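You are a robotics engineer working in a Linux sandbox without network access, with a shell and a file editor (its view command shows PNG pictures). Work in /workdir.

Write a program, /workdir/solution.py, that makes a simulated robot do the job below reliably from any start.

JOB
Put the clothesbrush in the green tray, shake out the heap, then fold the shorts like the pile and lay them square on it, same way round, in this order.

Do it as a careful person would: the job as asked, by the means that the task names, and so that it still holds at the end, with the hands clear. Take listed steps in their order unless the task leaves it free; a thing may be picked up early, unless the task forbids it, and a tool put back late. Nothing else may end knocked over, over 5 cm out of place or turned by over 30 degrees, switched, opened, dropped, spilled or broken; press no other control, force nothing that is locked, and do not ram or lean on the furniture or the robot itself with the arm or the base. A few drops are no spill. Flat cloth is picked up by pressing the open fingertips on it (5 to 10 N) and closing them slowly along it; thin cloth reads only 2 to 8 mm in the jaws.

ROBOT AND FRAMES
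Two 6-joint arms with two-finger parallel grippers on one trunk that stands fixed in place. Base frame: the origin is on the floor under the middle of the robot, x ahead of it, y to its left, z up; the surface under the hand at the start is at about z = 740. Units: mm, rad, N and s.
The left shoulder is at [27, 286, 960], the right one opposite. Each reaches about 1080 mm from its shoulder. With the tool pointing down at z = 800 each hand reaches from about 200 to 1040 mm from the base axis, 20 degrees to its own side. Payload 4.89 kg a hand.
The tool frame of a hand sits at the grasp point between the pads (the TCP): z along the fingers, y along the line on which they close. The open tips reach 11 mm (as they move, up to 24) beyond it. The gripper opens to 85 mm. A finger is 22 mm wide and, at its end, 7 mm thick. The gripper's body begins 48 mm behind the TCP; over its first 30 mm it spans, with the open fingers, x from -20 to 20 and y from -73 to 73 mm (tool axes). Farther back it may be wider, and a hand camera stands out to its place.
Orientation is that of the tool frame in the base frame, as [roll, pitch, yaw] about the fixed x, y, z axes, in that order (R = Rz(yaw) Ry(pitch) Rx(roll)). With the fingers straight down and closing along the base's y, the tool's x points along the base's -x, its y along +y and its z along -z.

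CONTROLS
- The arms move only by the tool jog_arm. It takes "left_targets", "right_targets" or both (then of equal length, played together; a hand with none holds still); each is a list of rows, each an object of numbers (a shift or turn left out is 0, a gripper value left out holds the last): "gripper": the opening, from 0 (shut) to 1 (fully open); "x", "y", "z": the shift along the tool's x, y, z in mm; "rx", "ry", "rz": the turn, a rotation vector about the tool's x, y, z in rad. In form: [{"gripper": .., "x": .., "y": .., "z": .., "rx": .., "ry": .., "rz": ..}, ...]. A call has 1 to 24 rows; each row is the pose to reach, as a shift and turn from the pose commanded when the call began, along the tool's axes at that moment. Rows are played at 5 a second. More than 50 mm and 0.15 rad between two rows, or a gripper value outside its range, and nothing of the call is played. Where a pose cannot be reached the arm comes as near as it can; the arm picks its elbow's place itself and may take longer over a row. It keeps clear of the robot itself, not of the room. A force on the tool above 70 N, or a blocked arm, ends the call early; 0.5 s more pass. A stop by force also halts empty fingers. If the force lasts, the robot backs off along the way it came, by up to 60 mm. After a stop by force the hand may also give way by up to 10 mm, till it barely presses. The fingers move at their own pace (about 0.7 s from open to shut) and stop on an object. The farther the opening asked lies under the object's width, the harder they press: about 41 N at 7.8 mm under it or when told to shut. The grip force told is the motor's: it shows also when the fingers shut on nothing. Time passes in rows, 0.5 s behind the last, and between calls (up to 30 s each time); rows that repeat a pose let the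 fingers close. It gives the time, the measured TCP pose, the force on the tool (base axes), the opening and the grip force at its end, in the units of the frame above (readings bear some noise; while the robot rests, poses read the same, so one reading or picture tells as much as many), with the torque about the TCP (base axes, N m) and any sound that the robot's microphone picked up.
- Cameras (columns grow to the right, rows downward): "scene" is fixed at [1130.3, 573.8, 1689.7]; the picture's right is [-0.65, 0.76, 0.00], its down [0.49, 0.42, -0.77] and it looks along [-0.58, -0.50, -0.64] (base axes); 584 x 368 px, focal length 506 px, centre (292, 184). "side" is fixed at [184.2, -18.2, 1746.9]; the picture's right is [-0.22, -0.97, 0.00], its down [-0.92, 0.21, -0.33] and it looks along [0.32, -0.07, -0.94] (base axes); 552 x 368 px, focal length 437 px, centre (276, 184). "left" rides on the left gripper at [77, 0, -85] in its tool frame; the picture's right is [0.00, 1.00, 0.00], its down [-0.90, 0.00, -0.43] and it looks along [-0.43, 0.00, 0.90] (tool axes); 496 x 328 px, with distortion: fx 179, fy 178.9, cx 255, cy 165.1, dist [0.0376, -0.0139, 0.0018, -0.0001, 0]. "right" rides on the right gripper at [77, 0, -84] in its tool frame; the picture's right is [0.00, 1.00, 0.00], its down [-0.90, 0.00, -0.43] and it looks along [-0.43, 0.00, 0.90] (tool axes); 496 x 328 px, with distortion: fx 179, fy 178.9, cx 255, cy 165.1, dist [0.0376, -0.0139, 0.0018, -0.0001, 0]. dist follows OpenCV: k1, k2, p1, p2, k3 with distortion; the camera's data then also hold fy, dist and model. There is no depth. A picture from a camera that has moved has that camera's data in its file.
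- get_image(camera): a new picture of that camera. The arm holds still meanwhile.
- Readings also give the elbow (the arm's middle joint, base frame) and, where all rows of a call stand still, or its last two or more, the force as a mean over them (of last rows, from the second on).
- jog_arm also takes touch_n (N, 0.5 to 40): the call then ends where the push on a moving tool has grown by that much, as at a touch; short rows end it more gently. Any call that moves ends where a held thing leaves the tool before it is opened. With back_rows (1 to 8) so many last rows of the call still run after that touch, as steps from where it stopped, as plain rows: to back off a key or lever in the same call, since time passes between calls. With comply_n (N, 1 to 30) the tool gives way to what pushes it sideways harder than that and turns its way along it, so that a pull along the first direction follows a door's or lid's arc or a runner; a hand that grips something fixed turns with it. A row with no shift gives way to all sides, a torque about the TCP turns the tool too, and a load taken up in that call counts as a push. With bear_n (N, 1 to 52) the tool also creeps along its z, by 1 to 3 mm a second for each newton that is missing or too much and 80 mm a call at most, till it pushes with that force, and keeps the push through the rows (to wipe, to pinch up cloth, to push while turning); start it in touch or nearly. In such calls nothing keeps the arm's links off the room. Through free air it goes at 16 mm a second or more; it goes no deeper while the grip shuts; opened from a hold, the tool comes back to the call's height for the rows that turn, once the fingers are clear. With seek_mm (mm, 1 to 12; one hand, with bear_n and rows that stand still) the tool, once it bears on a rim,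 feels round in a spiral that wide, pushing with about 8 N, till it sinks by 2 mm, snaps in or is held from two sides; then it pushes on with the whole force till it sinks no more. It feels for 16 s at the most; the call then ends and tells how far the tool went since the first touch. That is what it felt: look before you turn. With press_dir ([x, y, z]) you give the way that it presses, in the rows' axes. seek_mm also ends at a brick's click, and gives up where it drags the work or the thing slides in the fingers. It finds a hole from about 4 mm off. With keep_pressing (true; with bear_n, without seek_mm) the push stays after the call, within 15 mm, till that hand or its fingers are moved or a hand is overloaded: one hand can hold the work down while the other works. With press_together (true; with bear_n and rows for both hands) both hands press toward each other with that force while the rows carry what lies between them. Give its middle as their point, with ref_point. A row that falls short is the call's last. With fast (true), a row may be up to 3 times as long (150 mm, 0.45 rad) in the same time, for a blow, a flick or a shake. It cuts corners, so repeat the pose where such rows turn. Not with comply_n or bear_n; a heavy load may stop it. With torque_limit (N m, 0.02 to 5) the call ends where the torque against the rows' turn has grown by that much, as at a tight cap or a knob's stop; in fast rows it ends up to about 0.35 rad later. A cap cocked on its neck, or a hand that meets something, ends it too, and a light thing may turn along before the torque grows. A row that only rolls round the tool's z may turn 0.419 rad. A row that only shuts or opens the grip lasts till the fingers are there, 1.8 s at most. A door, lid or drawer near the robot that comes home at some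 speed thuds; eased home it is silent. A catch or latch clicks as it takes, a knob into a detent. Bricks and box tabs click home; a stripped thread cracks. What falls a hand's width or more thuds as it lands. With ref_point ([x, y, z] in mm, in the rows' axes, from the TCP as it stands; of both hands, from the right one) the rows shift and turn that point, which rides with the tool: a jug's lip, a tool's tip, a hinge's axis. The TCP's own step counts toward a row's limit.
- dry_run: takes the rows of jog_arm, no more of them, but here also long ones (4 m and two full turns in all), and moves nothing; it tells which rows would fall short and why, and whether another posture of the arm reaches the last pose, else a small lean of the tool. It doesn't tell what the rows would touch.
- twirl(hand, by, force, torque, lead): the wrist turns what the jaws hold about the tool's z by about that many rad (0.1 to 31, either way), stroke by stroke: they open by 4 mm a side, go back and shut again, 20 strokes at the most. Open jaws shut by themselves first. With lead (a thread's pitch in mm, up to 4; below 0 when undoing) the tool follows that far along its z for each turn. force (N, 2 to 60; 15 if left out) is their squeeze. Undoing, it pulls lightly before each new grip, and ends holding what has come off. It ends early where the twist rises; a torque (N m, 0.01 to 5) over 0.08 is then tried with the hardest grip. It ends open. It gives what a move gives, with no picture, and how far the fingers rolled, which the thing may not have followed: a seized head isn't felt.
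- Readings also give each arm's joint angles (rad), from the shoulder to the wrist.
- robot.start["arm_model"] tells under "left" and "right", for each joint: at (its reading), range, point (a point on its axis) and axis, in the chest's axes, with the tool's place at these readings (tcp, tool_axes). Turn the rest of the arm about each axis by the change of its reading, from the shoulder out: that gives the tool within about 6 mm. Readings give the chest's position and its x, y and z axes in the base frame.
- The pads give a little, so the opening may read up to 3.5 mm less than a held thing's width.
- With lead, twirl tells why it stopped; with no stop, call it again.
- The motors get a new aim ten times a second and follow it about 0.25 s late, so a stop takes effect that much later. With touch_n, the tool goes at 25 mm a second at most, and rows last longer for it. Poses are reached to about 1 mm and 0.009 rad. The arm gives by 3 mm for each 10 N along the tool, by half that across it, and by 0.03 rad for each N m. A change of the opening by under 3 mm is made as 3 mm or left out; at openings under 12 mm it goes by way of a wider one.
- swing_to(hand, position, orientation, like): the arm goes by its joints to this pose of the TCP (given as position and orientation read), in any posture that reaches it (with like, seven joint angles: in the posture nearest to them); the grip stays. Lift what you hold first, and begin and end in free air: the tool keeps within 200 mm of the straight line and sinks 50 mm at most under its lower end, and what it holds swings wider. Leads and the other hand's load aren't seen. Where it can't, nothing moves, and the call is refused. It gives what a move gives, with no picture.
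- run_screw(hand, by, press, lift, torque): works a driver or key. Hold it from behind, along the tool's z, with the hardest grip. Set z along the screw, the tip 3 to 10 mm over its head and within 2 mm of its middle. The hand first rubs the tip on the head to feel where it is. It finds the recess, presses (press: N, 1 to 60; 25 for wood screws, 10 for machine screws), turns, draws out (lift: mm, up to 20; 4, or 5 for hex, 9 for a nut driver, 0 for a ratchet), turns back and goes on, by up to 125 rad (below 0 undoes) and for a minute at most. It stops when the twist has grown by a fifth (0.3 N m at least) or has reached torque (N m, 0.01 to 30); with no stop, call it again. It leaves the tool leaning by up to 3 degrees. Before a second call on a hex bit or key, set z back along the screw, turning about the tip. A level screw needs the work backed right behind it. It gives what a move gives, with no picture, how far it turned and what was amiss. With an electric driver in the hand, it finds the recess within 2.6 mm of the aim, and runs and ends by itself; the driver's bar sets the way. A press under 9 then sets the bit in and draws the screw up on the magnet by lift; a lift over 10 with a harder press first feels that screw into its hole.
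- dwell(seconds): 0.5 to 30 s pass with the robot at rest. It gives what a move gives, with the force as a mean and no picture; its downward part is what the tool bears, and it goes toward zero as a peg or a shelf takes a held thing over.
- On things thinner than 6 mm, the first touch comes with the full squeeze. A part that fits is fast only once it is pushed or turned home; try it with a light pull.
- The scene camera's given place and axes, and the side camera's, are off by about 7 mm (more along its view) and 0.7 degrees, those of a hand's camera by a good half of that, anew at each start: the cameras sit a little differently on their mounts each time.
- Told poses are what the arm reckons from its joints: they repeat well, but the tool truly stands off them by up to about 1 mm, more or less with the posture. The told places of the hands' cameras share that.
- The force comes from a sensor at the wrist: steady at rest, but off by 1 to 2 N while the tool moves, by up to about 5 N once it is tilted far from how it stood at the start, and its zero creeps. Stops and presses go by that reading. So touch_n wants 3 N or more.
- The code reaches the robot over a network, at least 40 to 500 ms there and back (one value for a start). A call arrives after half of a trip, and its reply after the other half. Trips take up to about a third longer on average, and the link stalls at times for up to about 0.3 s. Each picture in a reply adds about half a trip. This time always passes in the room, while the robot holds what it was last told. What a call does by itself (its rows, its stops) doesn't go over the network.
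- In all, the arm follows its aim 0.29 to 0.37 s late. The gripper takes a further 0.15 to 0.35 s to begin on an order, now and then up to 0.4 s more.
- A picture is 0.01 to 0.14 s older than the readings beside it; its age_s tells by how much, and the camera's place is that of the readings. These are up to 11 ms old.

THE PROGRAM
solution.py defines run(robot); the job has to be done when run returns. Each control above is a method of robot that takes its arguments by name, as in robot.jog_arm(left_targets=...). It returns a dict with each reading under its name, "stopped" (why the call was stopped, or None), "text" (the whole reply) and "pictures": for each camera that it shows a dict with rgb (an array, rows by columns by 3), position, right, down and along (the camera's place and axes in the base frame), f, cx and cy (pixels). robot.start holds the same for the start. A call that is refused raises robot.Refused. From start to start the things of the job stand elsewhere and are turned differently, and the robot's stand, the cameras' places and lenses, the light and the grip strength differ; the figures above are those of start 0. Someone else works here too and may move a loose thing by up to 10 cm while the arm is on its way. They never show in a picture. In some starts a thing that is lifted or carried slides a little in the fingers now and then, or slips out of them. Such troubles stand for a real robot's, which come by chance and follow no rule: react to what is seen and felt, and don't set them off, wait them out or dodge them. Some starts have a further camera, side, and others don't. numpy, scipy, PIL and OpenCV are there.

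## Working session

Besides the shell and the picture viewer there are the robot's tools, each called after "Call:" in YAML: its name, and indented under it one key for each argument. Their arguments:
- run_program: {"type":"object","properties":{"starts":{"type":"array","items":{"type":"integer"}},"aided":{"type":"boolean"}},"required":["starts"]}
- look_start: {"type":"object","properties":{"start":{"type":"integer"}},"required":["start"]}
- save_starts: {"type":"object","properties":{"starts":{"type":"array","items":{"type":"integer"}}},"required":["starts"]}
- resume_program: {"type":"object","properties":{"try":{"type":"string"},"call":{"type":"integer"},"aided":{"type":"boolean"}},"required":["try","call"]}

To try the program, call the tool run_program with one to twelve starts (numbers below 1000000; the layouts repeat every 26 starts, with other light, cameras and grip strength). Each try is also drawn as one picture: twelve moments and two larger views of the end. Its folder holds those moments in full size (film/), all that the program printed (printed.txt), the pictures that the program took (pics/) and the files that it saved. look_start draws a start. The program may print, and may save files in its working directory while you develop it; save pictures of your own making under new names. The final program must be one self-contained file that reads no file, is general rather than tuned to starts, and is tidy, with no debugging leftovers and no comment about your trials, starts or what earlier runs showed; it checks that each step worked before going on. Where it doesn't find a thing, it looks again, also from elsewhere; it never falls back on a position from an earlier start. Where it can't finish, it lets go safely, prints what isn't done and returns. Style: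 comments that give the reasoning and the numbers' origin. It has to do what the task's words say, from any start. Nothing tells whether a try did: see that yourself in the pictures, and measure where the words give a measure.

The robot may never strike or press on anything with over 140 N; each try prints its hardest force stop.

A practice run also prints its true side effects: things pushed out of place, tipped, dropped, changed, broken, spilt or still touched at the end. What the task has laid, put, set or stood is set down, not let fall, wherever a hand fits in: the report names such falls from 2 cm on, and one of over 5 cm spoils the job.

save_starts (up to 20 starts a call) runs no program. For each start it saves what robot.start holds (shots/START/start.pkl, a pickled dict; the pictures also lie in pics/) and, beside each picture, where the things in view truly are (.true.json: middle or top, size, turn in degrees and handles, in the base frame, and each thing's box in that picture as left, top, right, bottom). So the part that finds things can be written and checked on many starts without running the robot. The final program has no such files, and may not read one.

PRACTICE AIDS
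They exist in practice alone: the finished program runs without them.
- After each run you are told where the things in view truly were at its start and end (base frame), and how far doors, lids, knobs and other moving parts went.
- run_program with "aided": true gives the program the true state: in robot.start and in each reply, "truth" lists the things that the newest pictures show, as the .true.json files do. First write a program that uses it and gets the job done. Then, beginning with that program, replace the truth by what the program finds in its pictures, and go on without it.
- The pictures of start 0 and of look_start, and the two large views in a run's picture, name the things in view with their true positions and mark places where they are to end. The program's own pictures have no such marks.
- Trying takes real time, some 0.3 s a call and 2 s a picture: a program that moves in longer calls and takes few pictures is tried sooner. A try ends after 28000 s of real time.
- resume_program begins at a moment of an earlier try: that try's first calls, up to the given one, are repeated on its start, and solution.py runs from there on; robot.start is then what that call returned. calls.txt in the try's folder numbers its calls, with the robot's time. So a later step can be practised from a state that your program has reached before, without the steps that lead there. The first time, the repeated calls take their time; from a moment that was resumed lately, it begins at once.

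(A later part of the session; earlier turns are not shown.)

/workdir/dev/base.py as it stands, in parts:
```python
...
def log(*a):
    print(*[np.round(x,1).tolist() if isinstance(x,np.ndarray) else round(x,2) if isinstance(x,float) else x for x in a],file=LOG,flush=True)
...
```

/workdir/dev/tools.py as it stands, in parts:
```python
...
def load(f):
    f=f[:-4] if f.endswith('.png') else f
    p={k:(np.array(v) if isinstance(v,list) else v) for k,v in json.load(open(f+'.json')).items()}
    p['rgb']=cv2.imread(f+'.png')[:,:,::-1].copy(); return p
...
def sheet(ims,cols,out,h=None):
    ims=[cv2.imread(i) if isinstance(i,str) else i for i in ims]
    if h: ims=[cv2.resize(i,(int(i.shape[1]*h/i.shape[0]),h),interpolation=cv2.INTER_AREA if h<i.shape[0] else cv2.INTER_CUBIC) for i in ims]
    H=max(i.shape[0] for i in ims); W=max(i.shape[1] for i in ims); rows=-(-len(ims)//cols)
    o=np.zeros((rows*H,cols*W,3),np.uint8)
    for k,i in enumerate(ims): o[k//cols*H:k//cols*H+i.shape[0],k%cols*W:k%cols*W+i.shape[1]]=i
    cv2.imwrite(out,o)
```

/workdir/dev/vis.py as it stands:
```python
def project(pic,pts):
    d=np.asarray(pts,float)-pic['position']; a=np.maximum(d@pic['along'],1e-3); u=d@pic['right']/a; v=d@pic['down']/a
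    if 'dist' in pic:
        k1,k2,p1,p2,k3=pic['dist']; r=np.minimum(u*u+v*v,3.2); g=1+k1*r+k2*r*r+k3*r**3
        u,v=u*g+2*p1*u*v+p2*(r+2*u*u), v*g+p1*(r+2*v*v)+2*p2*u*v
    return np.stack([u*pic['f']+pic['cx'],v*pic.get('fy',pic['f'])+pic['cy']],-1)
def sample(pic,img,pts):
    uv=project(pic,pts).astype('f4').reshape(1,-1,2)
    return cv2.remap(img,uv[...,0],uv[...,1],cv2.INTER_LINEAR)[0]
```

View /workdir/v/a.png

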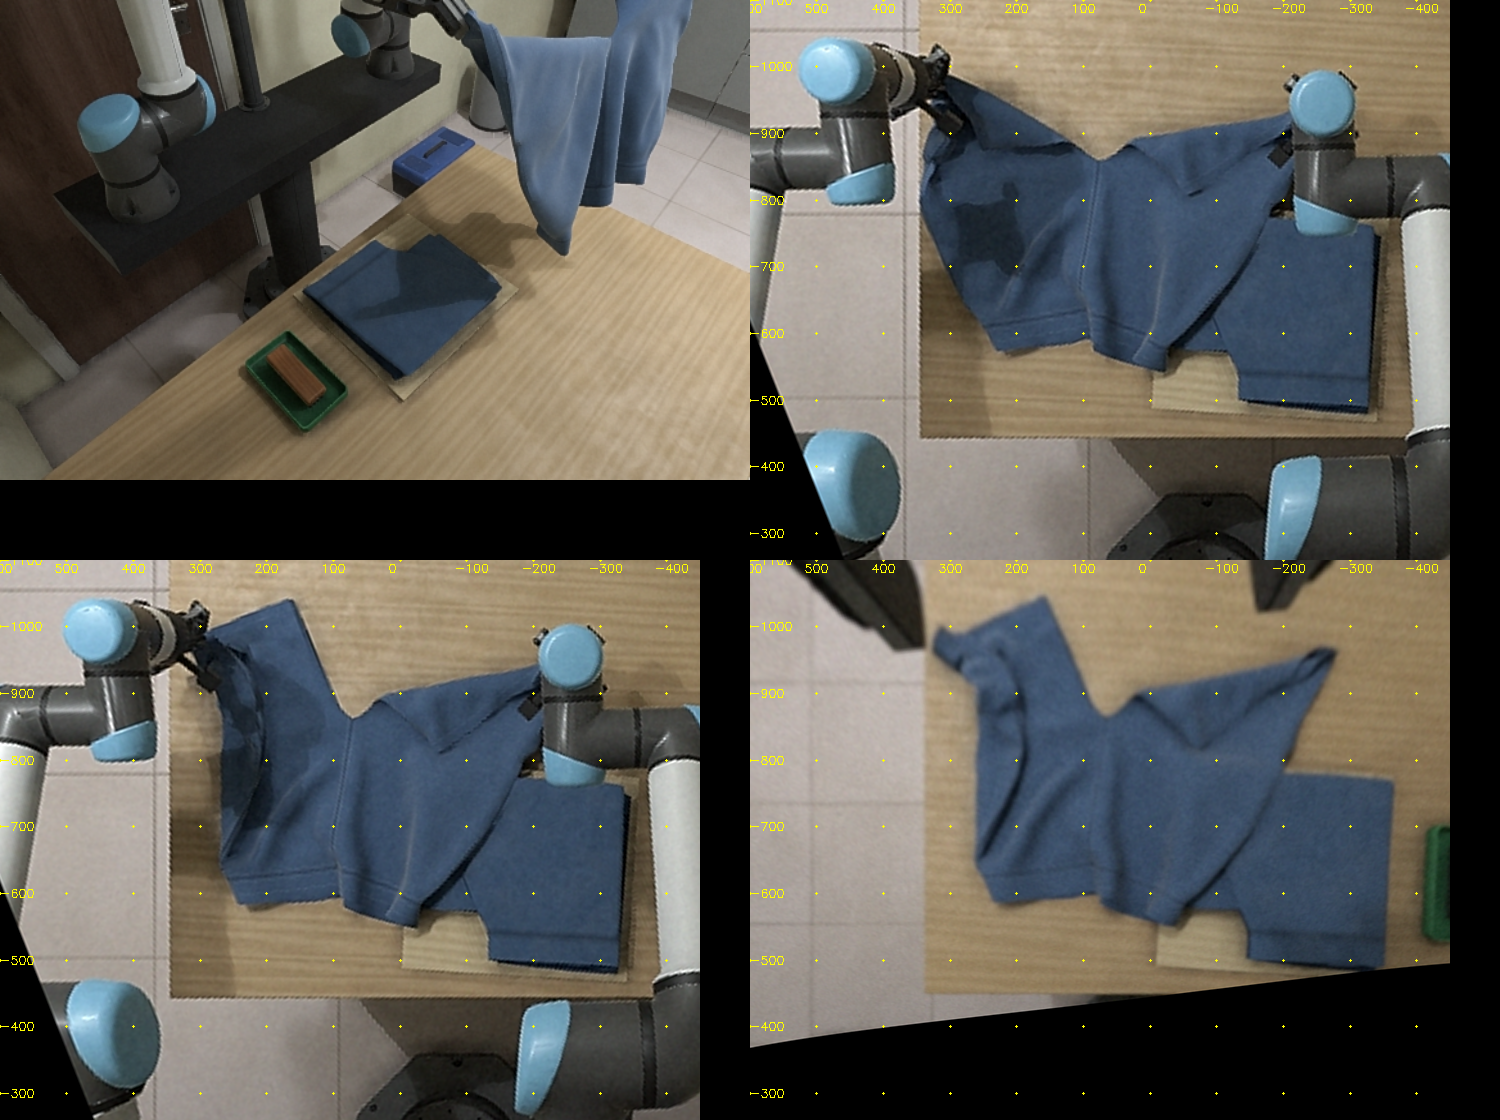

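View /workdir/v/b.png

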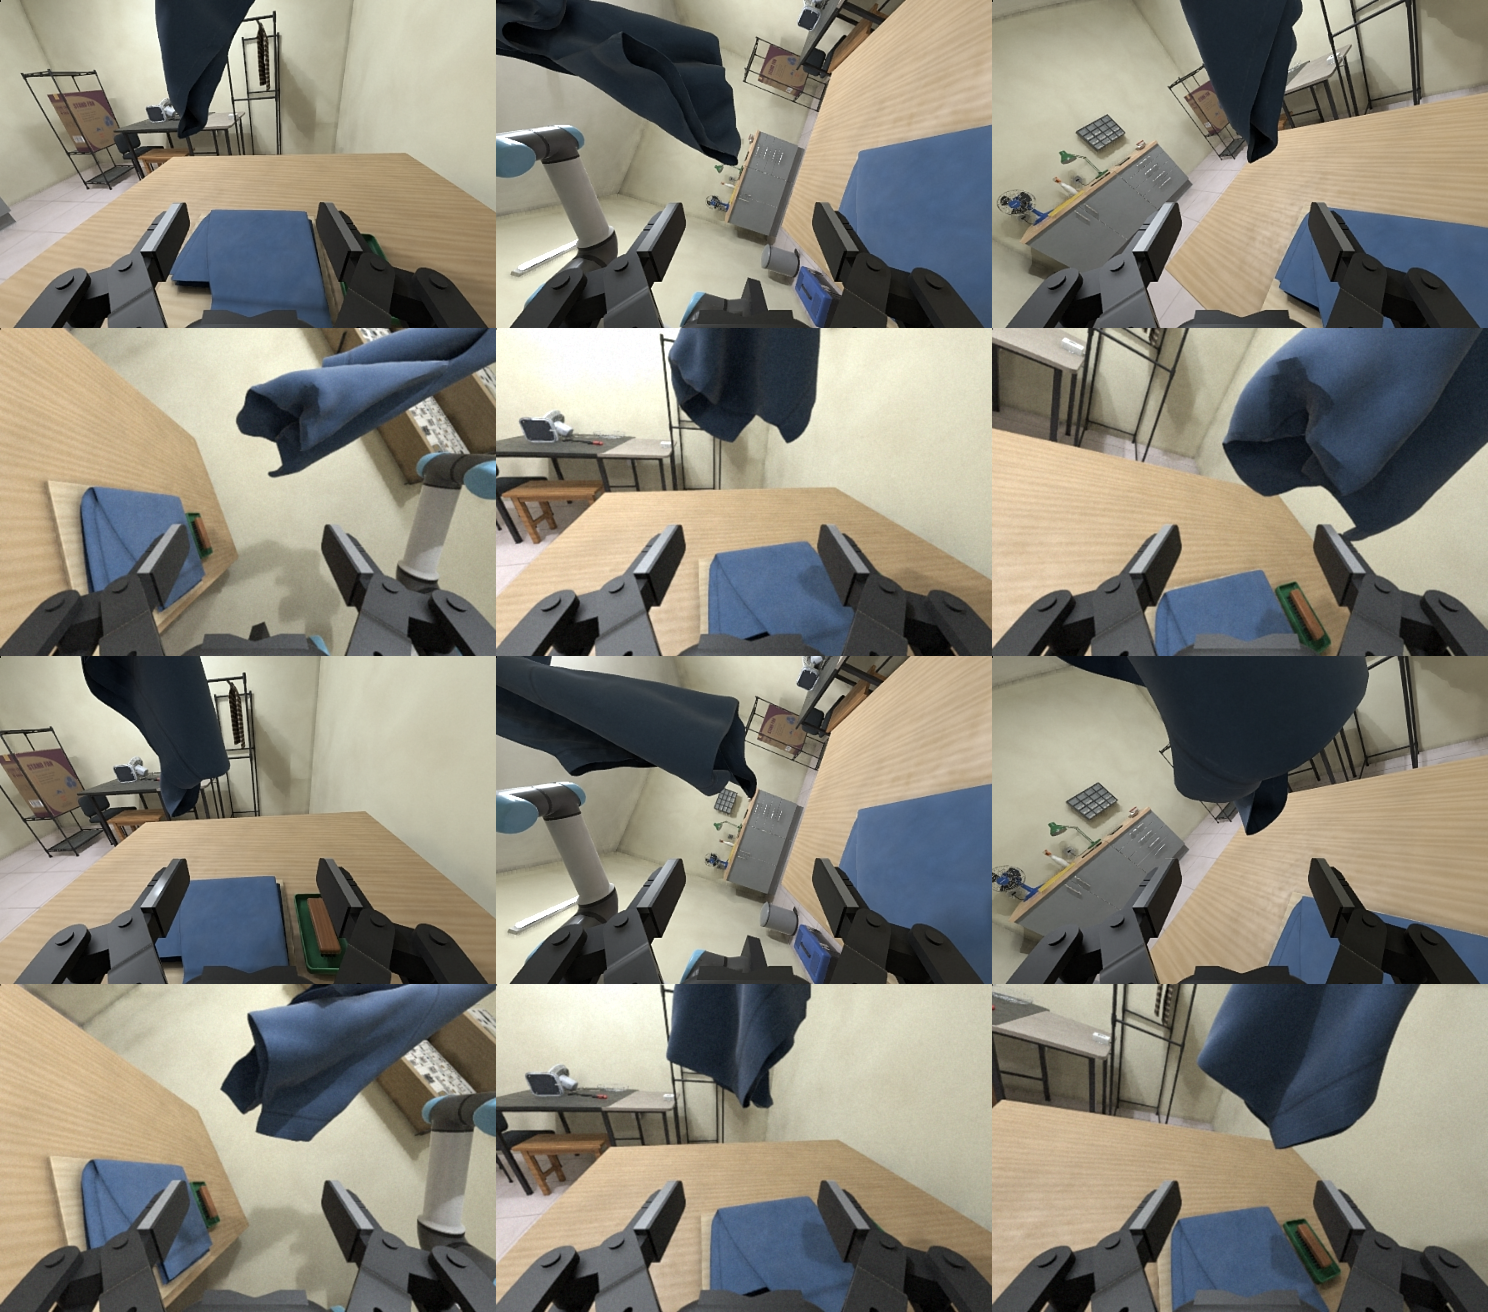

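```bash
cd /workdir
python3 -c "
import pickle,numpy as np,json
np.set_printoptions(precision=2,suppress=True,linewidth=150)
s=pickle.load(open('shots/0/start.pkl','rb'))
print(s.keys())
for h in ('left','right'):
  m=s['arm_model'][h]
  for k,v in m.items(): print(h,k,np.array(v).tolist())
for n in range(26):
  s=pickle.load(open(f'shots/{n}/start.pkl','rb')); T={}
  for c in ('scene','side'):
    for t in json.load(open(f'shots/{n}/pics/000_{c}.true.json'))['things']:
      if t['name'] not in T or t.get('centre',[0,0,0])[2]>T[t['name']].get('centre',[0,0,0])[2]: T[t['name']]=t
  f=lambda k:(T[k]['centre'][:2],T[k].get('yaw')) if k in T else None
  print(n,s['chest position'],f('plywood board'),f('folded blue shorts'),f('green tray'),f('clothesbrush'),T['blue work shorts']['centre'],T['blue work shorts']['top_z'])
"; cat dev/e6.py | head -50
```

```text
dict_keys(['stopped', 'text', 't', 'left_position', 'left_orientation', 'left_contact_force', 'left_moment', 'left_finger_gap', 'left_gripper_force', 'left_joint angles', 'left_elbow', 'right_position', 'right_orientation', 'right_contact_force', 'right_moment', 'right_finger_gap', 'right_gripper_force', 'right_joint angles', 'right_elbow', 'chest position', 'chest axes', 'pictures', 'arm_model'])
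left at [0.23789, 0.08744, 0.0, 1.68442, 1.77238, 1.57062, 0.23754]
left range [[-2.96706, 2.96706], [-1.65806, 1.95477], [0.0, 0.0], [0.03491, 2.86234], [-1.15192, 4.76475], [-2.96706, 2.96706], [-3.05433, 3.05433]]
left point [[60.0, 420.0, 0.0], [27.5, 285.9, 0.0], [27.5, 285.9, 0.0], [94.4, 404.4, 423.4], [467.7, 313.9, 345.1], [437.8, 190.5, 345.1], [535.0, 166.9, 245.2]]
left axis [[0.0, 0.0, -1.0], [0.2357, 0.9718, 0.0], [0.0, 0.0, 0.0], [0.2357, 0.9718, 0.0], [-0.2357, -0.9718, 0.0], [0.9718, -0.2357, 0.0005], [-0.0005, 0.0003, 1.0]]
left slides [False, False, False, False, False, False, False]
left tcp [535.1, 166.9, 103.1]
left tool_axes [[-1.0, 0.0003, -0.0005], [0.0003, 1.0, -0.0003], [0.0005, -0.0003, -1.0]]
right at [0.06458, 0.35744, 0.0, 1.40988, 1.76627, 1.56992, 0.06528]
right range [[-2.96706, 2.96706], [-1.65806, 1.95477], [0.0, 0.0], [0.03491, 2.86234], [-1.15192, 4.76475], [-2.96706, 2.96706], [-3.05433, 3.05433]]
right point [[60.0, -420.0, 0.0], [51.1, -282.3, 0.0], [51.1, -282.3, 0.0], [208.0, -403.4, 398.1], [591.6, -378.6, 321.6], [583.4, -251.9, 321.6], [683.1, -245.3, 221.5]]
right axis [[0.0, 0.0, 1.0], [-0.0646, 0.9979, 0.0], [0.0, 0.0, 0.0], [-0.0646, 0.9979, 0.0], [0.0646, -0.9979, 0.0], [-0.9979, -0.0646, 0.001], [-0.001, 0.0008, -1.0]]
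right slides [False, False, False, False, False, False, False]
right tcp [683.0, -245.2, 79.4]
right tool_axes [[-1.0, 0.0007, 0.001], [0.0007, 1.0, 0.0008], [-0.001, 0.0008, -1.0]]
0 [0.1, -0.0, 960.2] ([478.0, -140.0], 89.0) ([481.0, -135.0], 90.0) ([411.0, -414.0], 93.0) ([715.0, -83.0], 73.0) [562.0, 197.0, 773.0] 849.0
1 [0.1, 0.1, 959.9] ([492.0, -66.0], 88.0) ([496.0, -60.0], 90.0) ([436.0, -320.0], 92.0) ([710.0, 10.0], 92.0) [574.0, 322.0, 773.0] 849.0
2 [-0.1, 0.1, 960.1] ([637.0, -187.0], 86.0) ([641.0, -182.0], 88.0) ([617.0, -463.0], 87.0) ([863.0, -130.0], 89.0) [712.0, 147.0, 773.0] 849.0
3 [-0.0, -0.0, 959.9] ([486.0, -98.0], 87.0) ([490.0, -93.0], 88.0) ([412.0, -363.0], 81.0) ([713.0, -106.0], 91.0) [562.0, 247.0, 773.0] 849.0
4 [-0.1, -0.0, 960.1] ([545.0, -215.0], 90.0) ([549.0, -209.0], 91.0) ([510.0, -471.0], 77.0) ([763.0, -146.0], 81.0) [600.0, 239.0, 742.0] 752.0
5 [-0.1, -0.2, 960.1] ([585.0, -99.0], 93.0) ([589.0, -93.0], 94.0) ([593.0, -349.0], 85.0) ([812.0, -51.0], 104.0) [659.0, 211.0, 773.0] 863.0
6 [-0.1, -0.1, 960.1] ([593.0, -11.0], 96.0) ([597.0, -6.0], 97.0) ([543.0, -305.0], 78.0) ([814.0, -39.0], 83.0) [677.0, 309.0, 773.0] 863.0
7 [-0.0, -0.1, 960.0] ([644.0, 6.0], 89.0) ([648.0, 12.0], 90.0) ([609.0, -279.0], 86.0) ([857.0, 26.0], 89.0) [709.0, 361.0, 773.0] 863.0
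8 [-0.0, -0.0, 959.8] ([469.0, 49.0], 90.0) ([473.0, 55.0], 91.0) ([441.0, -223.0], 74.0) ([716.0, 100.0], 78.0) [562.0, 348.0, 773.0] 849.0
9 [-0.1, 0.0, 959.9] ([643.0, -48.0], 90.0) ([647.0, -42.0], 91.0) ([633.0, -327.0], 115.0) ([863.0, 7.0], 87.0) [697.0, 399.0, 740.0] 753.0
10 [-0.0, -0.1, 960.0] ([637.0, -196.0], 93.0) ([641.0, -191.0], 94.0) ([589.0, -463.0], 78.0) ([855.0, -214.0], 94.0) [709.0, 161.0, 773.0] 863.0
11 [0.1, 0.0, 960.0] ([542.0, -108.0], 94.0) ([545.0, -103.0], 95.0) ([517.0, -404.0], 76.0) ([780.0, -10.0], 115.0) [594.0, 352.0, 743.0] 753.0
12 [-0.1, -0.0, 959.9] ([484.0, -139.0], 94.0) ([488.0, -133.0], 95.0) ([410.0, -426.0], 89.0) ([713.0, -69.0], 98.0) [574.0, 222.0, 773.0] 849.0
13 [-0.0, -0.1, 960.1] ([583.0, -145.0], 90.0) ([587.0, -140.0], 91.0) ([539.0, -405.0], 99.0) ([813.0, -80.0], 92.0) [662.0, 197.0, 773.0] 849.0
14 [-0.1, -0.1, 960.0] ([489.0, -203.0], 86.0) ([493.0, -197.0], 87.0) ([447.0, -485.0], 76.0) ([712.0, -119.0], 95.0) [577.0, 159.0, 773.0] 863.0
15 [0.0, -0.2, 960.0] ([586.0, -7.0], 92.0) ([589.0, -1.0], 94.0) ([562.0, -307.0], 119.0) ([797.0, -6.0], 95.0) [650.0, 457.0, 736.0] 754.0
16 [-0.1, -0.1, 959.9] ([585.0, -201.0], 93.0) ([589.0, -196.0], 94.0) ([539.0, -495.0], 78.0) ([816.0, -139.0], 100.0) [662.0, 147.0, 773.0] 849.0
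17 [-0.0, -0.1, 959.8] ([622.0, -66.0], 91.0) ([626.0, -61.0], 92.0) ([629.0, -305.0], 90.0) ([861.0, 15.0], 68.0) [712.0, 297.0, 773.0] 849.0
18 [-0.0, 0.0, 960.0] ([695.0, -86.0], 131.0) ([695.0, -79.0], 132.0) None ([836.0, 109.0], 124.0) [531.0, 209.0, 773.0] 849.0
19 [-0.0, 0.1, 959.9] ([474.0, -155.0], 89.0) ([478.0, -150.0], 90.0) ([441.0, -450.0], 84.0) ([699.0, -115.0], 79.0) [577.0, 209.0, 773.0] 863.0
20 [-0.2, -0.2, 960.0] ([637.0, -123.0], 88.0) ([641.0, -118.0], 89.0) ([638.0, -457.0], 127.0) ([858.0, -106.0], 95.0) [709.0, 211.0, 773.0] 863.0
21 [-0.0, -0.1, 959.9] ([526.0, -104.0], 89.0) ([530.0, -98.0], 90.0) ([456.0, -361.0], 90.0) ([754.0, -10.0], 93.0) [609.0, 261.0, 773.0] 863.0
22 [-0.0, 0.2, 960.0] ([542.0, -125.0], 84.0) ([547.0, -120.0], 85.0) ([539.0, -402.0], 72.0) ([768.0, -105.0], 90.0) [612.0, 197.0, 773.0] 849.0
23 [0.2, 0.1, 960.0] ([584.0, -114.0], 89.0) ([588.0, -109.0], 90.0) ([555.0, -402.0], 65.0) ([830.0, -101.0], 94.0) [659.0, 211.0, 773.0] 863.0
24 [-0.1, 0.0, 960.1] ([486.0, -204.0], 93.0) ([490.0, -198.0], 94.0) ([422.0, -475.0], 98.0) ([698.0, -114.0], 90.0) [544.0, 242.0, 741.0] 753.0
25 [-0.0, 0.2, 959.8] ([492.0, -21.0], 94.0) ([495.0, -15.0], 95.0) ([492.0, -338.0], 101.0) ([716.0, 45.0], 112.0) [577.0, 309.0, 773.0] 863.0
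def things(A):
    T={}
    for c in ('side','scene'):
        A.look(c)
        for t in A.truth if isinstance(A.truth,list) else A.truth['things']:
            if t['name'] not in T or t.get('centre',[0,0,0])[2]>T[t['name']].get('centre',[0,0,0])[2]: T[t['name']]=t
    return T
def ang(v): return np.arctan2(v[1],v[0])
def flip(h,p,x):
    q=P(h,p,x=x); return x if abs(q[5])<=90 else x+np.pi
def pinch(A,h,op,force=7):
    A.go(**{h:A.by(h,[0,0,-45])},kw=dict(touch_n=4))
    A.last=A.r.jog_arm(**{h+'_targets':[{'gripper':float(g)} for g in np.linspace(op,0,4)]},bear_n=force); A.say('pinched')
def seq(L): return {h:[l[h] for l in L] for h in HANDS}
def run(robot):
    A=Arms(robot); T=things(A); Z=np.array([0,0,1.])
    b=np.array(T['clothesbrush']['centre']); x=flip('right',b,np.radians(T['clothesbrush']['yaw']))
    A.go(right=[P('right',b+120*Z,x=x),P('right',b+12*Z,x=x)]); A.grip(['right'],.3); A.say('brush')
    t=np.array(T['green tray']['centre']); x=flip('right',t,np.radians(T['green tray']['yaw']+90))
    A.go(right=[A.by('right',120*Z),P('right',t+130*Z,x=x),P('right',t+32*Z,x=x)])
    A.go(right=A.by('right',-20*Z),kw=dict(touch_n=4)); A.grip(['right'],.7); A.go(right=A.by('right',150*Z))
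    c=T['blue work shorts']; C=np.array(c['own_corners']); w=C[2]; l=unit((w-c['neck'])*[1,1,0]); a=np.array([-l[1],l[0],0])
    g=w*[1,1,0]-12*l+14*a+775*Z; d=unit(a-l)
    # top corner: left hand
    x=flip('left',g,ang(d)+np.pi/2)
    A.go(left=[P('left',g+100*Z,x=x),P('left',g,x=x)],grip={'left':.6}); pinch(A,'left',.6)
    A.go(left=P('left',g+150*Z-200*l+30*a,20,x=x+np.pi/4,yaw=ang(l)))
    C=np.array(A.cloth(['side'])['own_corners']); w=C[3]; g=w*[1,1,0]-12*l+14*a+775*Z
    x=flip('right',g,ang(d)+np.pi/2)
    A.go(right=[P('right',g+100*Z,x=x),P('right',g,x=x)],grip={'right':.6}); pinch(A,'right',.6)
    B=T['plywood board']; by=np.radians(B['yaw']); V=np.array([np.cos(by),np.sin(by),0]); U=np.array([V[1],-V[0],0])
    O=np.array(B['centre'])*[1,1,0]+190*V-190*U
    x0={h:ang(A.rot(h)[:,0]) for h in HANDS}
    def both(u,z,tilt,w=172,tw=0,v=0):
        return {h:P(h,O+u*U+(v+SIDE[h]*w)*V+z*Z,tilt,x=ang(U)+np.pi+SIDE[h]*np.radians(-45+tw)*-1,yaw=ang(U)-SIDE[h]*.3) for h in HANDS}
    log('x0',x0, both(0,0,0))
    A.go(**seq([both(100,950,10,150),both(200,1330,45)]))
    F=dict(step=140,turn=.4,kw=dict(fast=True))
    def shake(): A.go(**F,**seq([both(200+e,1330+d,45) for e,d in ((100,30),(100,30),(-30,-20),(-30,-20),(100,30),(100,30),(-30,-20),(-30,-20),(0,0))]))
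    def lay(w=172,tw=0,drag=30,zig=0,fast=False):
        A.go(**both(475+drag,1245,55,w,tw))
        A.go(**(F if fast else {}),**seq([both(475+drag,1215,55,w,tw),both(350+drag/2,1090,45,w,tw,zig),both(230,970,30,w,tw,-zig),both(110,870,15,(w+172)/2,tw/2,zig/2),both(0,820,0)]))
    def fling():
        A.go(**both(100,1300,40))
        A.go(**F,**seq([both(220,1280,45),both(350,1240,50),both(430,1160,50),both(360,1040,40),both(250,940,30),both(130,860,15),both(0,820,0)]))
    for name,f in [('plain',lay),('slack',lambda:lay(w=125)),('tw+',lambda:lay(tw=40)),('tw-',lambda:lay(tw=-40)),('fling',fling),('zig',lambda:lay(zig=70)),('fast',lambda:lay(fast=True)),('fling',fling)]:
        shake(); f(); t=A.cloth(['side'])
        if t:
            C=np.array(t['own_corners'])-O; log('RESULT',name,np.sort(C[:2]@V),C[:2]@U,t['lies_open'],A.gap('left'),A.gap('right'),A.last['t'],time.time()-A.t0)
        A.go(**seq([both(150,1000,20),both(250,1330,45)]))
```

```bash
cd /workdir/dev; python3 -c "
from tools import *
ims=[]
for r in ('0','2','11'):
  d='../runs/010_start%s/pics/'%r
  ims+=[cv2.imread(d+f+'.png') for f in ('002_left','003_right','007_right')]
for s in (18,9,24): ims.append(cv2.imread('../shots/%d/pics/000_left.png'%s))
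sheet(ims,3,'../v/a.png')
"
```

```text
(no output)
```

View /workdir/v/a.png

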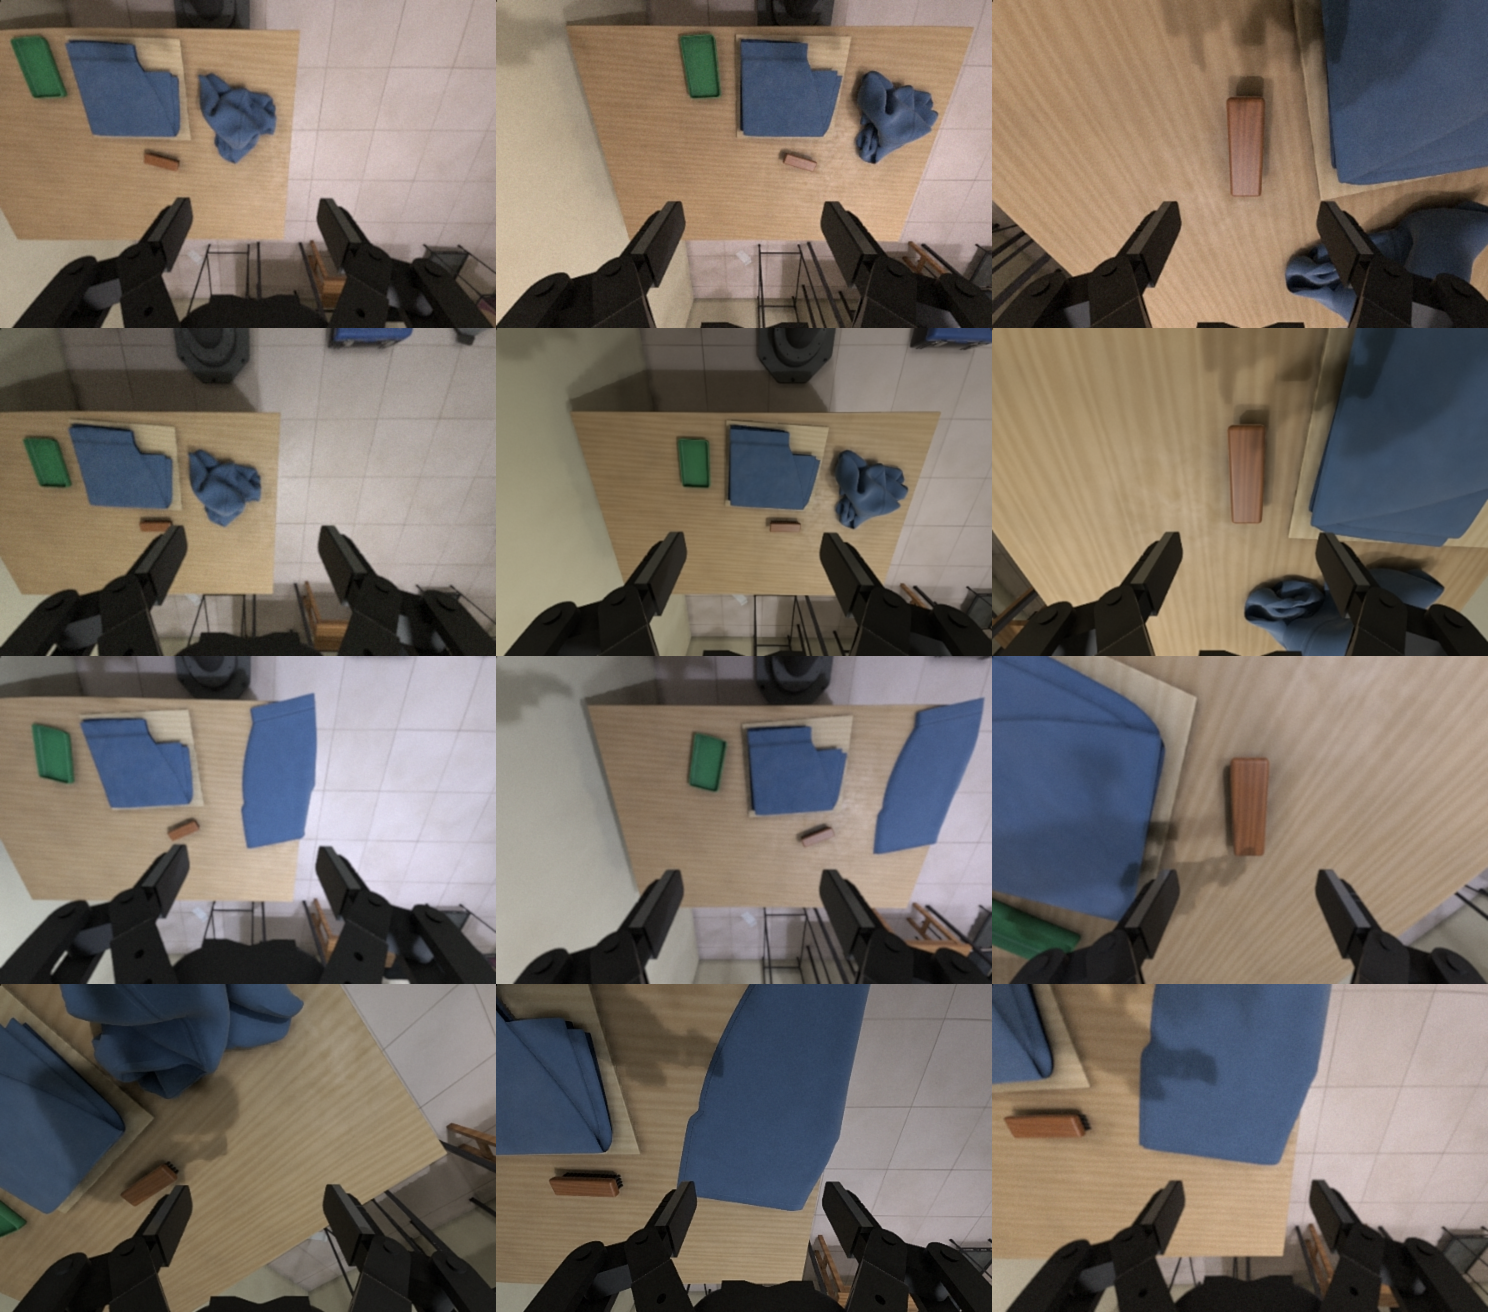

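```bash
cd /workdir/dev; cat > stats.py <<'E'
import pickle,json,numpy as np,cv2,glob
from tools import *
exec(open('vis.py').read())
np.set_printoptions(precision=2,suppress=True,linewidth=200)
def truth(n):
    T={}
    for f in glob.glob(f'../shots/{n}/pics/*.true.json'):
        for t in json.load(open(f))['things']:
            if t['name'] not in T or t.get('centre',[0,0,0])[2]>T[t['name']].get('centre',[0,0,0])[2]: T[t['name']]=t
    return T
if __name__=='__main__':
  rows={}
  for n in list(range(26))+[37,63,89,115,141]:
    T=truth(n); B=T['plywood board']; y=np.radians(B['yaw']); V=np.array([np.cos(y),np.sin(y),0]); U=np.array([V[1],-V[0],0]); c=np.array(B['centre'])*[1,1,0]
    Z=np.array([0,0,1.])
    for cam in ('left','right','scene','side'):
        p=load(f'../shots/{n}/pics/000_{cam}'); im=cv2.GaussianBlur(p['rgb'].astype('f4'),(0,0),1)
        def col(pts):
            uv=project(p,pts); ok=(uv[:,0]>3)&(uv[:,0]<im.shape[1]-3)&(uv[:,1]>3)&(uv[:,1]<(195 if cam in('left','right') else 360))
            if ok.sum()<.5*len(pts): return None
            return np.median(sample(p,im,np.array(pts)[ok]),0)+4
        g=np.array([(i,j) for i in (-1,0,1) for j in (-1,0,1)],float)
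        wood=col([c+U*(300+60*i)+V*(-200+60*j)+740*Z for i,j in g])
        if wood is None: continue
        S={'wood':wood,'pile':col([c+U*40*i+V*(40*j-30)+781*Z for i,j in g]),'board':col([c+U*(-125+10*i)+V*(110+20*j)+749*Z for i,j in g]),
           'brush':col([np.array(T['clothesbrush']['centre'])*[1,1,0]+774*Z+5*i*U+5*j*V for i,j in g]),
           'floor':col([c+U*(200+40*i)+V*(680+30*j)+740*Z for i,j in g]),
           'gap':col([c+U*(-240+10*i)+V*(350+30*j)+740*Z for i,j in g]),
           'tray':col([np.array(T['green tray']['centre'])*[1,1,0]+744*Z+15*i*U+10*j*V for i,j in g]) if 'green tray' in T else None}
        for k,v in S.items():
            if v is None: continue
            l=np.log(v) if k=='wood' else np.log(v/wood)
            rows.setdefault((k,'hand' if cam in('left','right') else cam),[]).append([l[0]-l[1],l[2]-l[1],l[1]])
  for k,v in sorted(rows.items()):
    v=np.array(v); print(k,len(v),'r',np.percentile(v[:,0],[0,10,50,90,100]),'b',np.percentile(v[:,1],[0,10,50,90,100]),'lum',np.percentile(v[:,2],[0,10,50,90,100]))
E
python3 stats.py; cat sheet2.py | head -20
```

```text
('board', 'scene') 12 r [-0.15 -0.08 -0.05 -0.02 -0.02] b [-0.01  0.    0.04  0.09  0.25] lum [-1.21 -0.69  0.    0.12  0.2 ]
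('board', 'side') 30 r [-0.07 -0.06 -0.05  0.13  0.32] b [-0.22 -0.19  0.04  0.06  0.08] lum [-1.02 -0.14  0.13  0.45  1.1 ]
('brush', 'hand') 7 r [0.01 0.01 0.05 0.23 0.23] b [-0.13 -0.13  0.13  0.18  0.19] lum [-0.45 -0.45 -0.06  0.02  0.04]
('brush', 'scene') 12 r [0.06 0.12 0.22 0.25 0.25] b [-0.16 -0.15 -0.12 -0.01  0.02] lum [-0.77 -0.5  -0.42 -0.34  0.06]
('brush', 'side') 30 r [0.09 0.11 0.19 0.34 0.53] b [-0.23 -0.16 -0.02  0.06  0.1 ] lum [-0.71 -0.42 -0.3   0.19  0.55]
('floor', 'hand') 2 r [-0.11 -0.11 -0.11 -0.11 -0.11] b [0.26 0.26 0.27 0.28 0.28] lum [0.31 0.32 0.34 0.37 0.37]
('floor', 'scene') 6 r [-0.11 -0.1  -0.08 -0.01  0.04] b [0.05 0.12 0.21 0.25 0.27] lum [0.08 0.1  0.17 0.23 0.25]
('floor', 'side') 23 r [-0.5  -0.39 -0.1   0.07  0.3 ] b [-0.1  -0.    0.24  0.36  0.41] lum [-1.69 -0.91  0.24  0.59  1.3 ]
('gap', 'scene') 12 r [-0.36 -0.17 -0.09 -0.05 -0.03] b [0.04 0.08 0.18 0.27 0.54] lum [-1.54 -1.5  -0.58  0.05  0.13]
('gap', 'side') 30 r [-0.46 -0.11 -0.08  0.17  0.29] b [-0.2  -0.03  0.22  0.25  0.39] lum [-1.5  -0.9   0.11  0.5   0.82]
('pile', 'hand') 4 r [-0.41 -0.41 -0.4  -0.38 -0.37] b [0.51 0.52 0.53 0.54 0.54] lum [-0.51 -0.5  -0.47 -0.45 -0.45]
('pile', 'scene') 12 r [-0.41 -0.4  -0.38 -0.34 -0.01] b [0.04 0.46 0.51 0.53 0.57] lum [-0.55 -0.5  -0.43 -0.34  0.26]
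('pile', 'side') 30 r [-0.42 -0.42 -0.4  -0.23 -0.02] b [0.27 0.3  0.53 0.54 0.56] lum [-0.59 -0.54 -0.48 -0.02  0.47]
('tray', 'hand') 1 r [-0.79 -0.79 -0.79 -0.79 -0.79] b [-0.14 -0.14 -0.14 -0.14 -0.14] lum [-0.29 -0.29 -0.29 -0.29 -0.29]
('tray', 'scene') 11 r [-0.86 -0.82 -0.79 -0.7  -0.54] b [-0.26 -0.15 -0.14 -0.11 -0.11] lum [-0.41 -0.41 -0.36 -0.3  -0.25]
('tray', 'side') 29 r [-0.79 -0.78 -0.74 -0.53 -0.38] b [-0.39 -0.36 -0.13 -0.1  -0.04] lum [-0.51 -0.4  -0.32  0.05  0.5 ]
('wood', 'hand') 7 r [0.12 0.13 0.17 0.23 0.24] b [-0.31 -0.3  -0.28 -0.16 -0.16] lum [4.72 4.77 4.89 5.08 5.16]
('wood', 'scene') 12 r [-0.05  0.07  0.15  0.2   0.24] b [-0.32 -0.32 -0.26 -0.19 -0.01] lum [4.75 4.77 4.92 5.06 5.16]
('wood', 'side') 30 r [-0.2  -0.07  0.13  0.18  0.2 ] b [-0.33 -0.3  -0.24 -0.06  0.04] lum [4.06 4.54 4.89 5.12 5.2 ]
import pickle, json, glob, numpy as np, cv2, os
def ortho(p,z,x0,x1,y0,y1,s):
    xs=np.arange(x1,x0,-s); ys=np.arange(y1,y0,-s)
    X,Y=np.meshgrid(xs,ys,indexing='ij')
    P=np.stack([X,Y,np.full_like(X,z)],-1)-p['position']
    a=P@p['along']; u=P@p['right']/a; v=P@p['down']/a
    if 'dist' in p:
        k1,k2,p1,p2,k3=p['dist']; r=u*u+v*v; g=1+k1*r+k2*r*r+k3*r**3
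        u,v=u*g+2*p1*u*v+p2*(r+2*u*u), v*g+p1*(r+2*v*v)+2*p2*u*v
    return cv2.remap(p['rgb'][:,:,::-1].copy(),(u*p['f']+p['cx']).astype('f4'),(v*p.get('fy',p['f'])+p['cy']).astype('f4'),cv2.INTER_CUBIC)
if __name__=='__main__':
    ims=[]
    for s in range(26):
        d=pickle.load(open(f'shots/{s}/start.pkl','rb'))
        a=d['pictures']['side']['rgb'][:,:,::-1]
        im=cv2.resize(a,(480,320),interpolation=cv2.INTER_AREA)
        cv2.putText(im,str(s),(5,25),0,1,(0,0,255),2)
        ims.append(im); print(s,a.shape,d['pictures']['side']['position'],d['pictures']['side']['f'],d['pictures']['left']['f'],d['pictures']['left']['rgb'].shape)
    cv2.imwrite('v/a.png',np.vstack([np.hstack(ims[k:k+4]) for k in (10,14,18,22)]))
    o=[]
```

```bash
cd /workdir/dev; cat > pv.py <<'E'
from stats import *
def frame_ortho(p,c,U,V,z,u0,u1,v0,v1,s):
    u,v=np.meshgrid(np.arange(u1,u0,-s),np.arange(v1,v0,-s),indexing='ij')
    P=c+u[...,None]*U+v[...,None]*V; P[...,2]=z
    uv=project(p,P).astype('f4'); im=cv2.remap(p['rgb'][:,:,::-1].copy(),uv[...,0],uv[...,1],cv2.INTER_CUBIC)
    for a in range(-600,700,50):
        for b in range(-600,700,50):
            cv2.circle(im,(int((v1-b)/s),int((u1-a)/s)),2 if a==0 or b==0 else 1,(0,255,255),-1)
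    return im
def frame(t):
    y=np.radians(t['yaw']); V=np.array([np.cos(y),np.sin(y),0]); return np.array(t['centre'],float),np.array([V[1],-V[0],0]),V
if __name__=='__main__':
    ims=[]
    for n,f in ((0,'../runs/010_start0/pics/003_right'),(2,'../runs/010_start2/pics/003_right'),(11,'../runs/010_start11/pics/003_right'),(17,'../runs/010_start17/pics/014_right')):
        c,U,V=frame(truth(n)['folded blue shorts']); im=frame_ortho(load(f),c,U,V,778,-200,200,-220,220,.8)
        cv2.rectangle(im,(int((220-158.5)/.8),int((200-139)/.8)),(int((220+158.5)/.8),int((200+139)/.8)),(0,0,255),1); ims.append(im)
    for n in (11,4):
        t=truth(n)['blue work shorts']; print(t['own_corners'],t['neck'])
        c=np.array(t['neck'],float); C=np.array(t['own_corners']); V=c-C[2:].mean(0); V[2]=0; V/=np.linalg.norm(V); U=np.array([V[1],-V[0],0])
        print((C-c)@np.array([U,V]).T)
        ims.append(frame_ortho(load('../runs/010_start11/pics/002_left' if n==11 else '../shots/4/pics/000_side'),c,U,V,748,-50,550,-400,100,1.2))
    sheet(ims,3,'../v/a.png')
E
python3 pv.py
```

```text
[[866.0, 230.0, 742.0], [864.0, 240.0, 748.0], [371.0, 246.0, 751.0], [372.0, 242.0, 745.0]] [328.0, 436.0, 741.0]
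[[ 479.18 -319.79]
 [ 479.44 -309.59]
 [  -0.05 -194.81]
 [   0.05 -198.93]]
[[805.0, 23.0, 742.0], [808.0, 33.0, 748.0], [354.0, 226.0, 751.0], [353.0, 222.0, 744.0]] [386.0, 391.0, 691.0]
[[ 481.58 -281.18]
 [ 482.62 -270.79]
 [   0.11 -168.07]
 [  -0.11 -172.19]]
```

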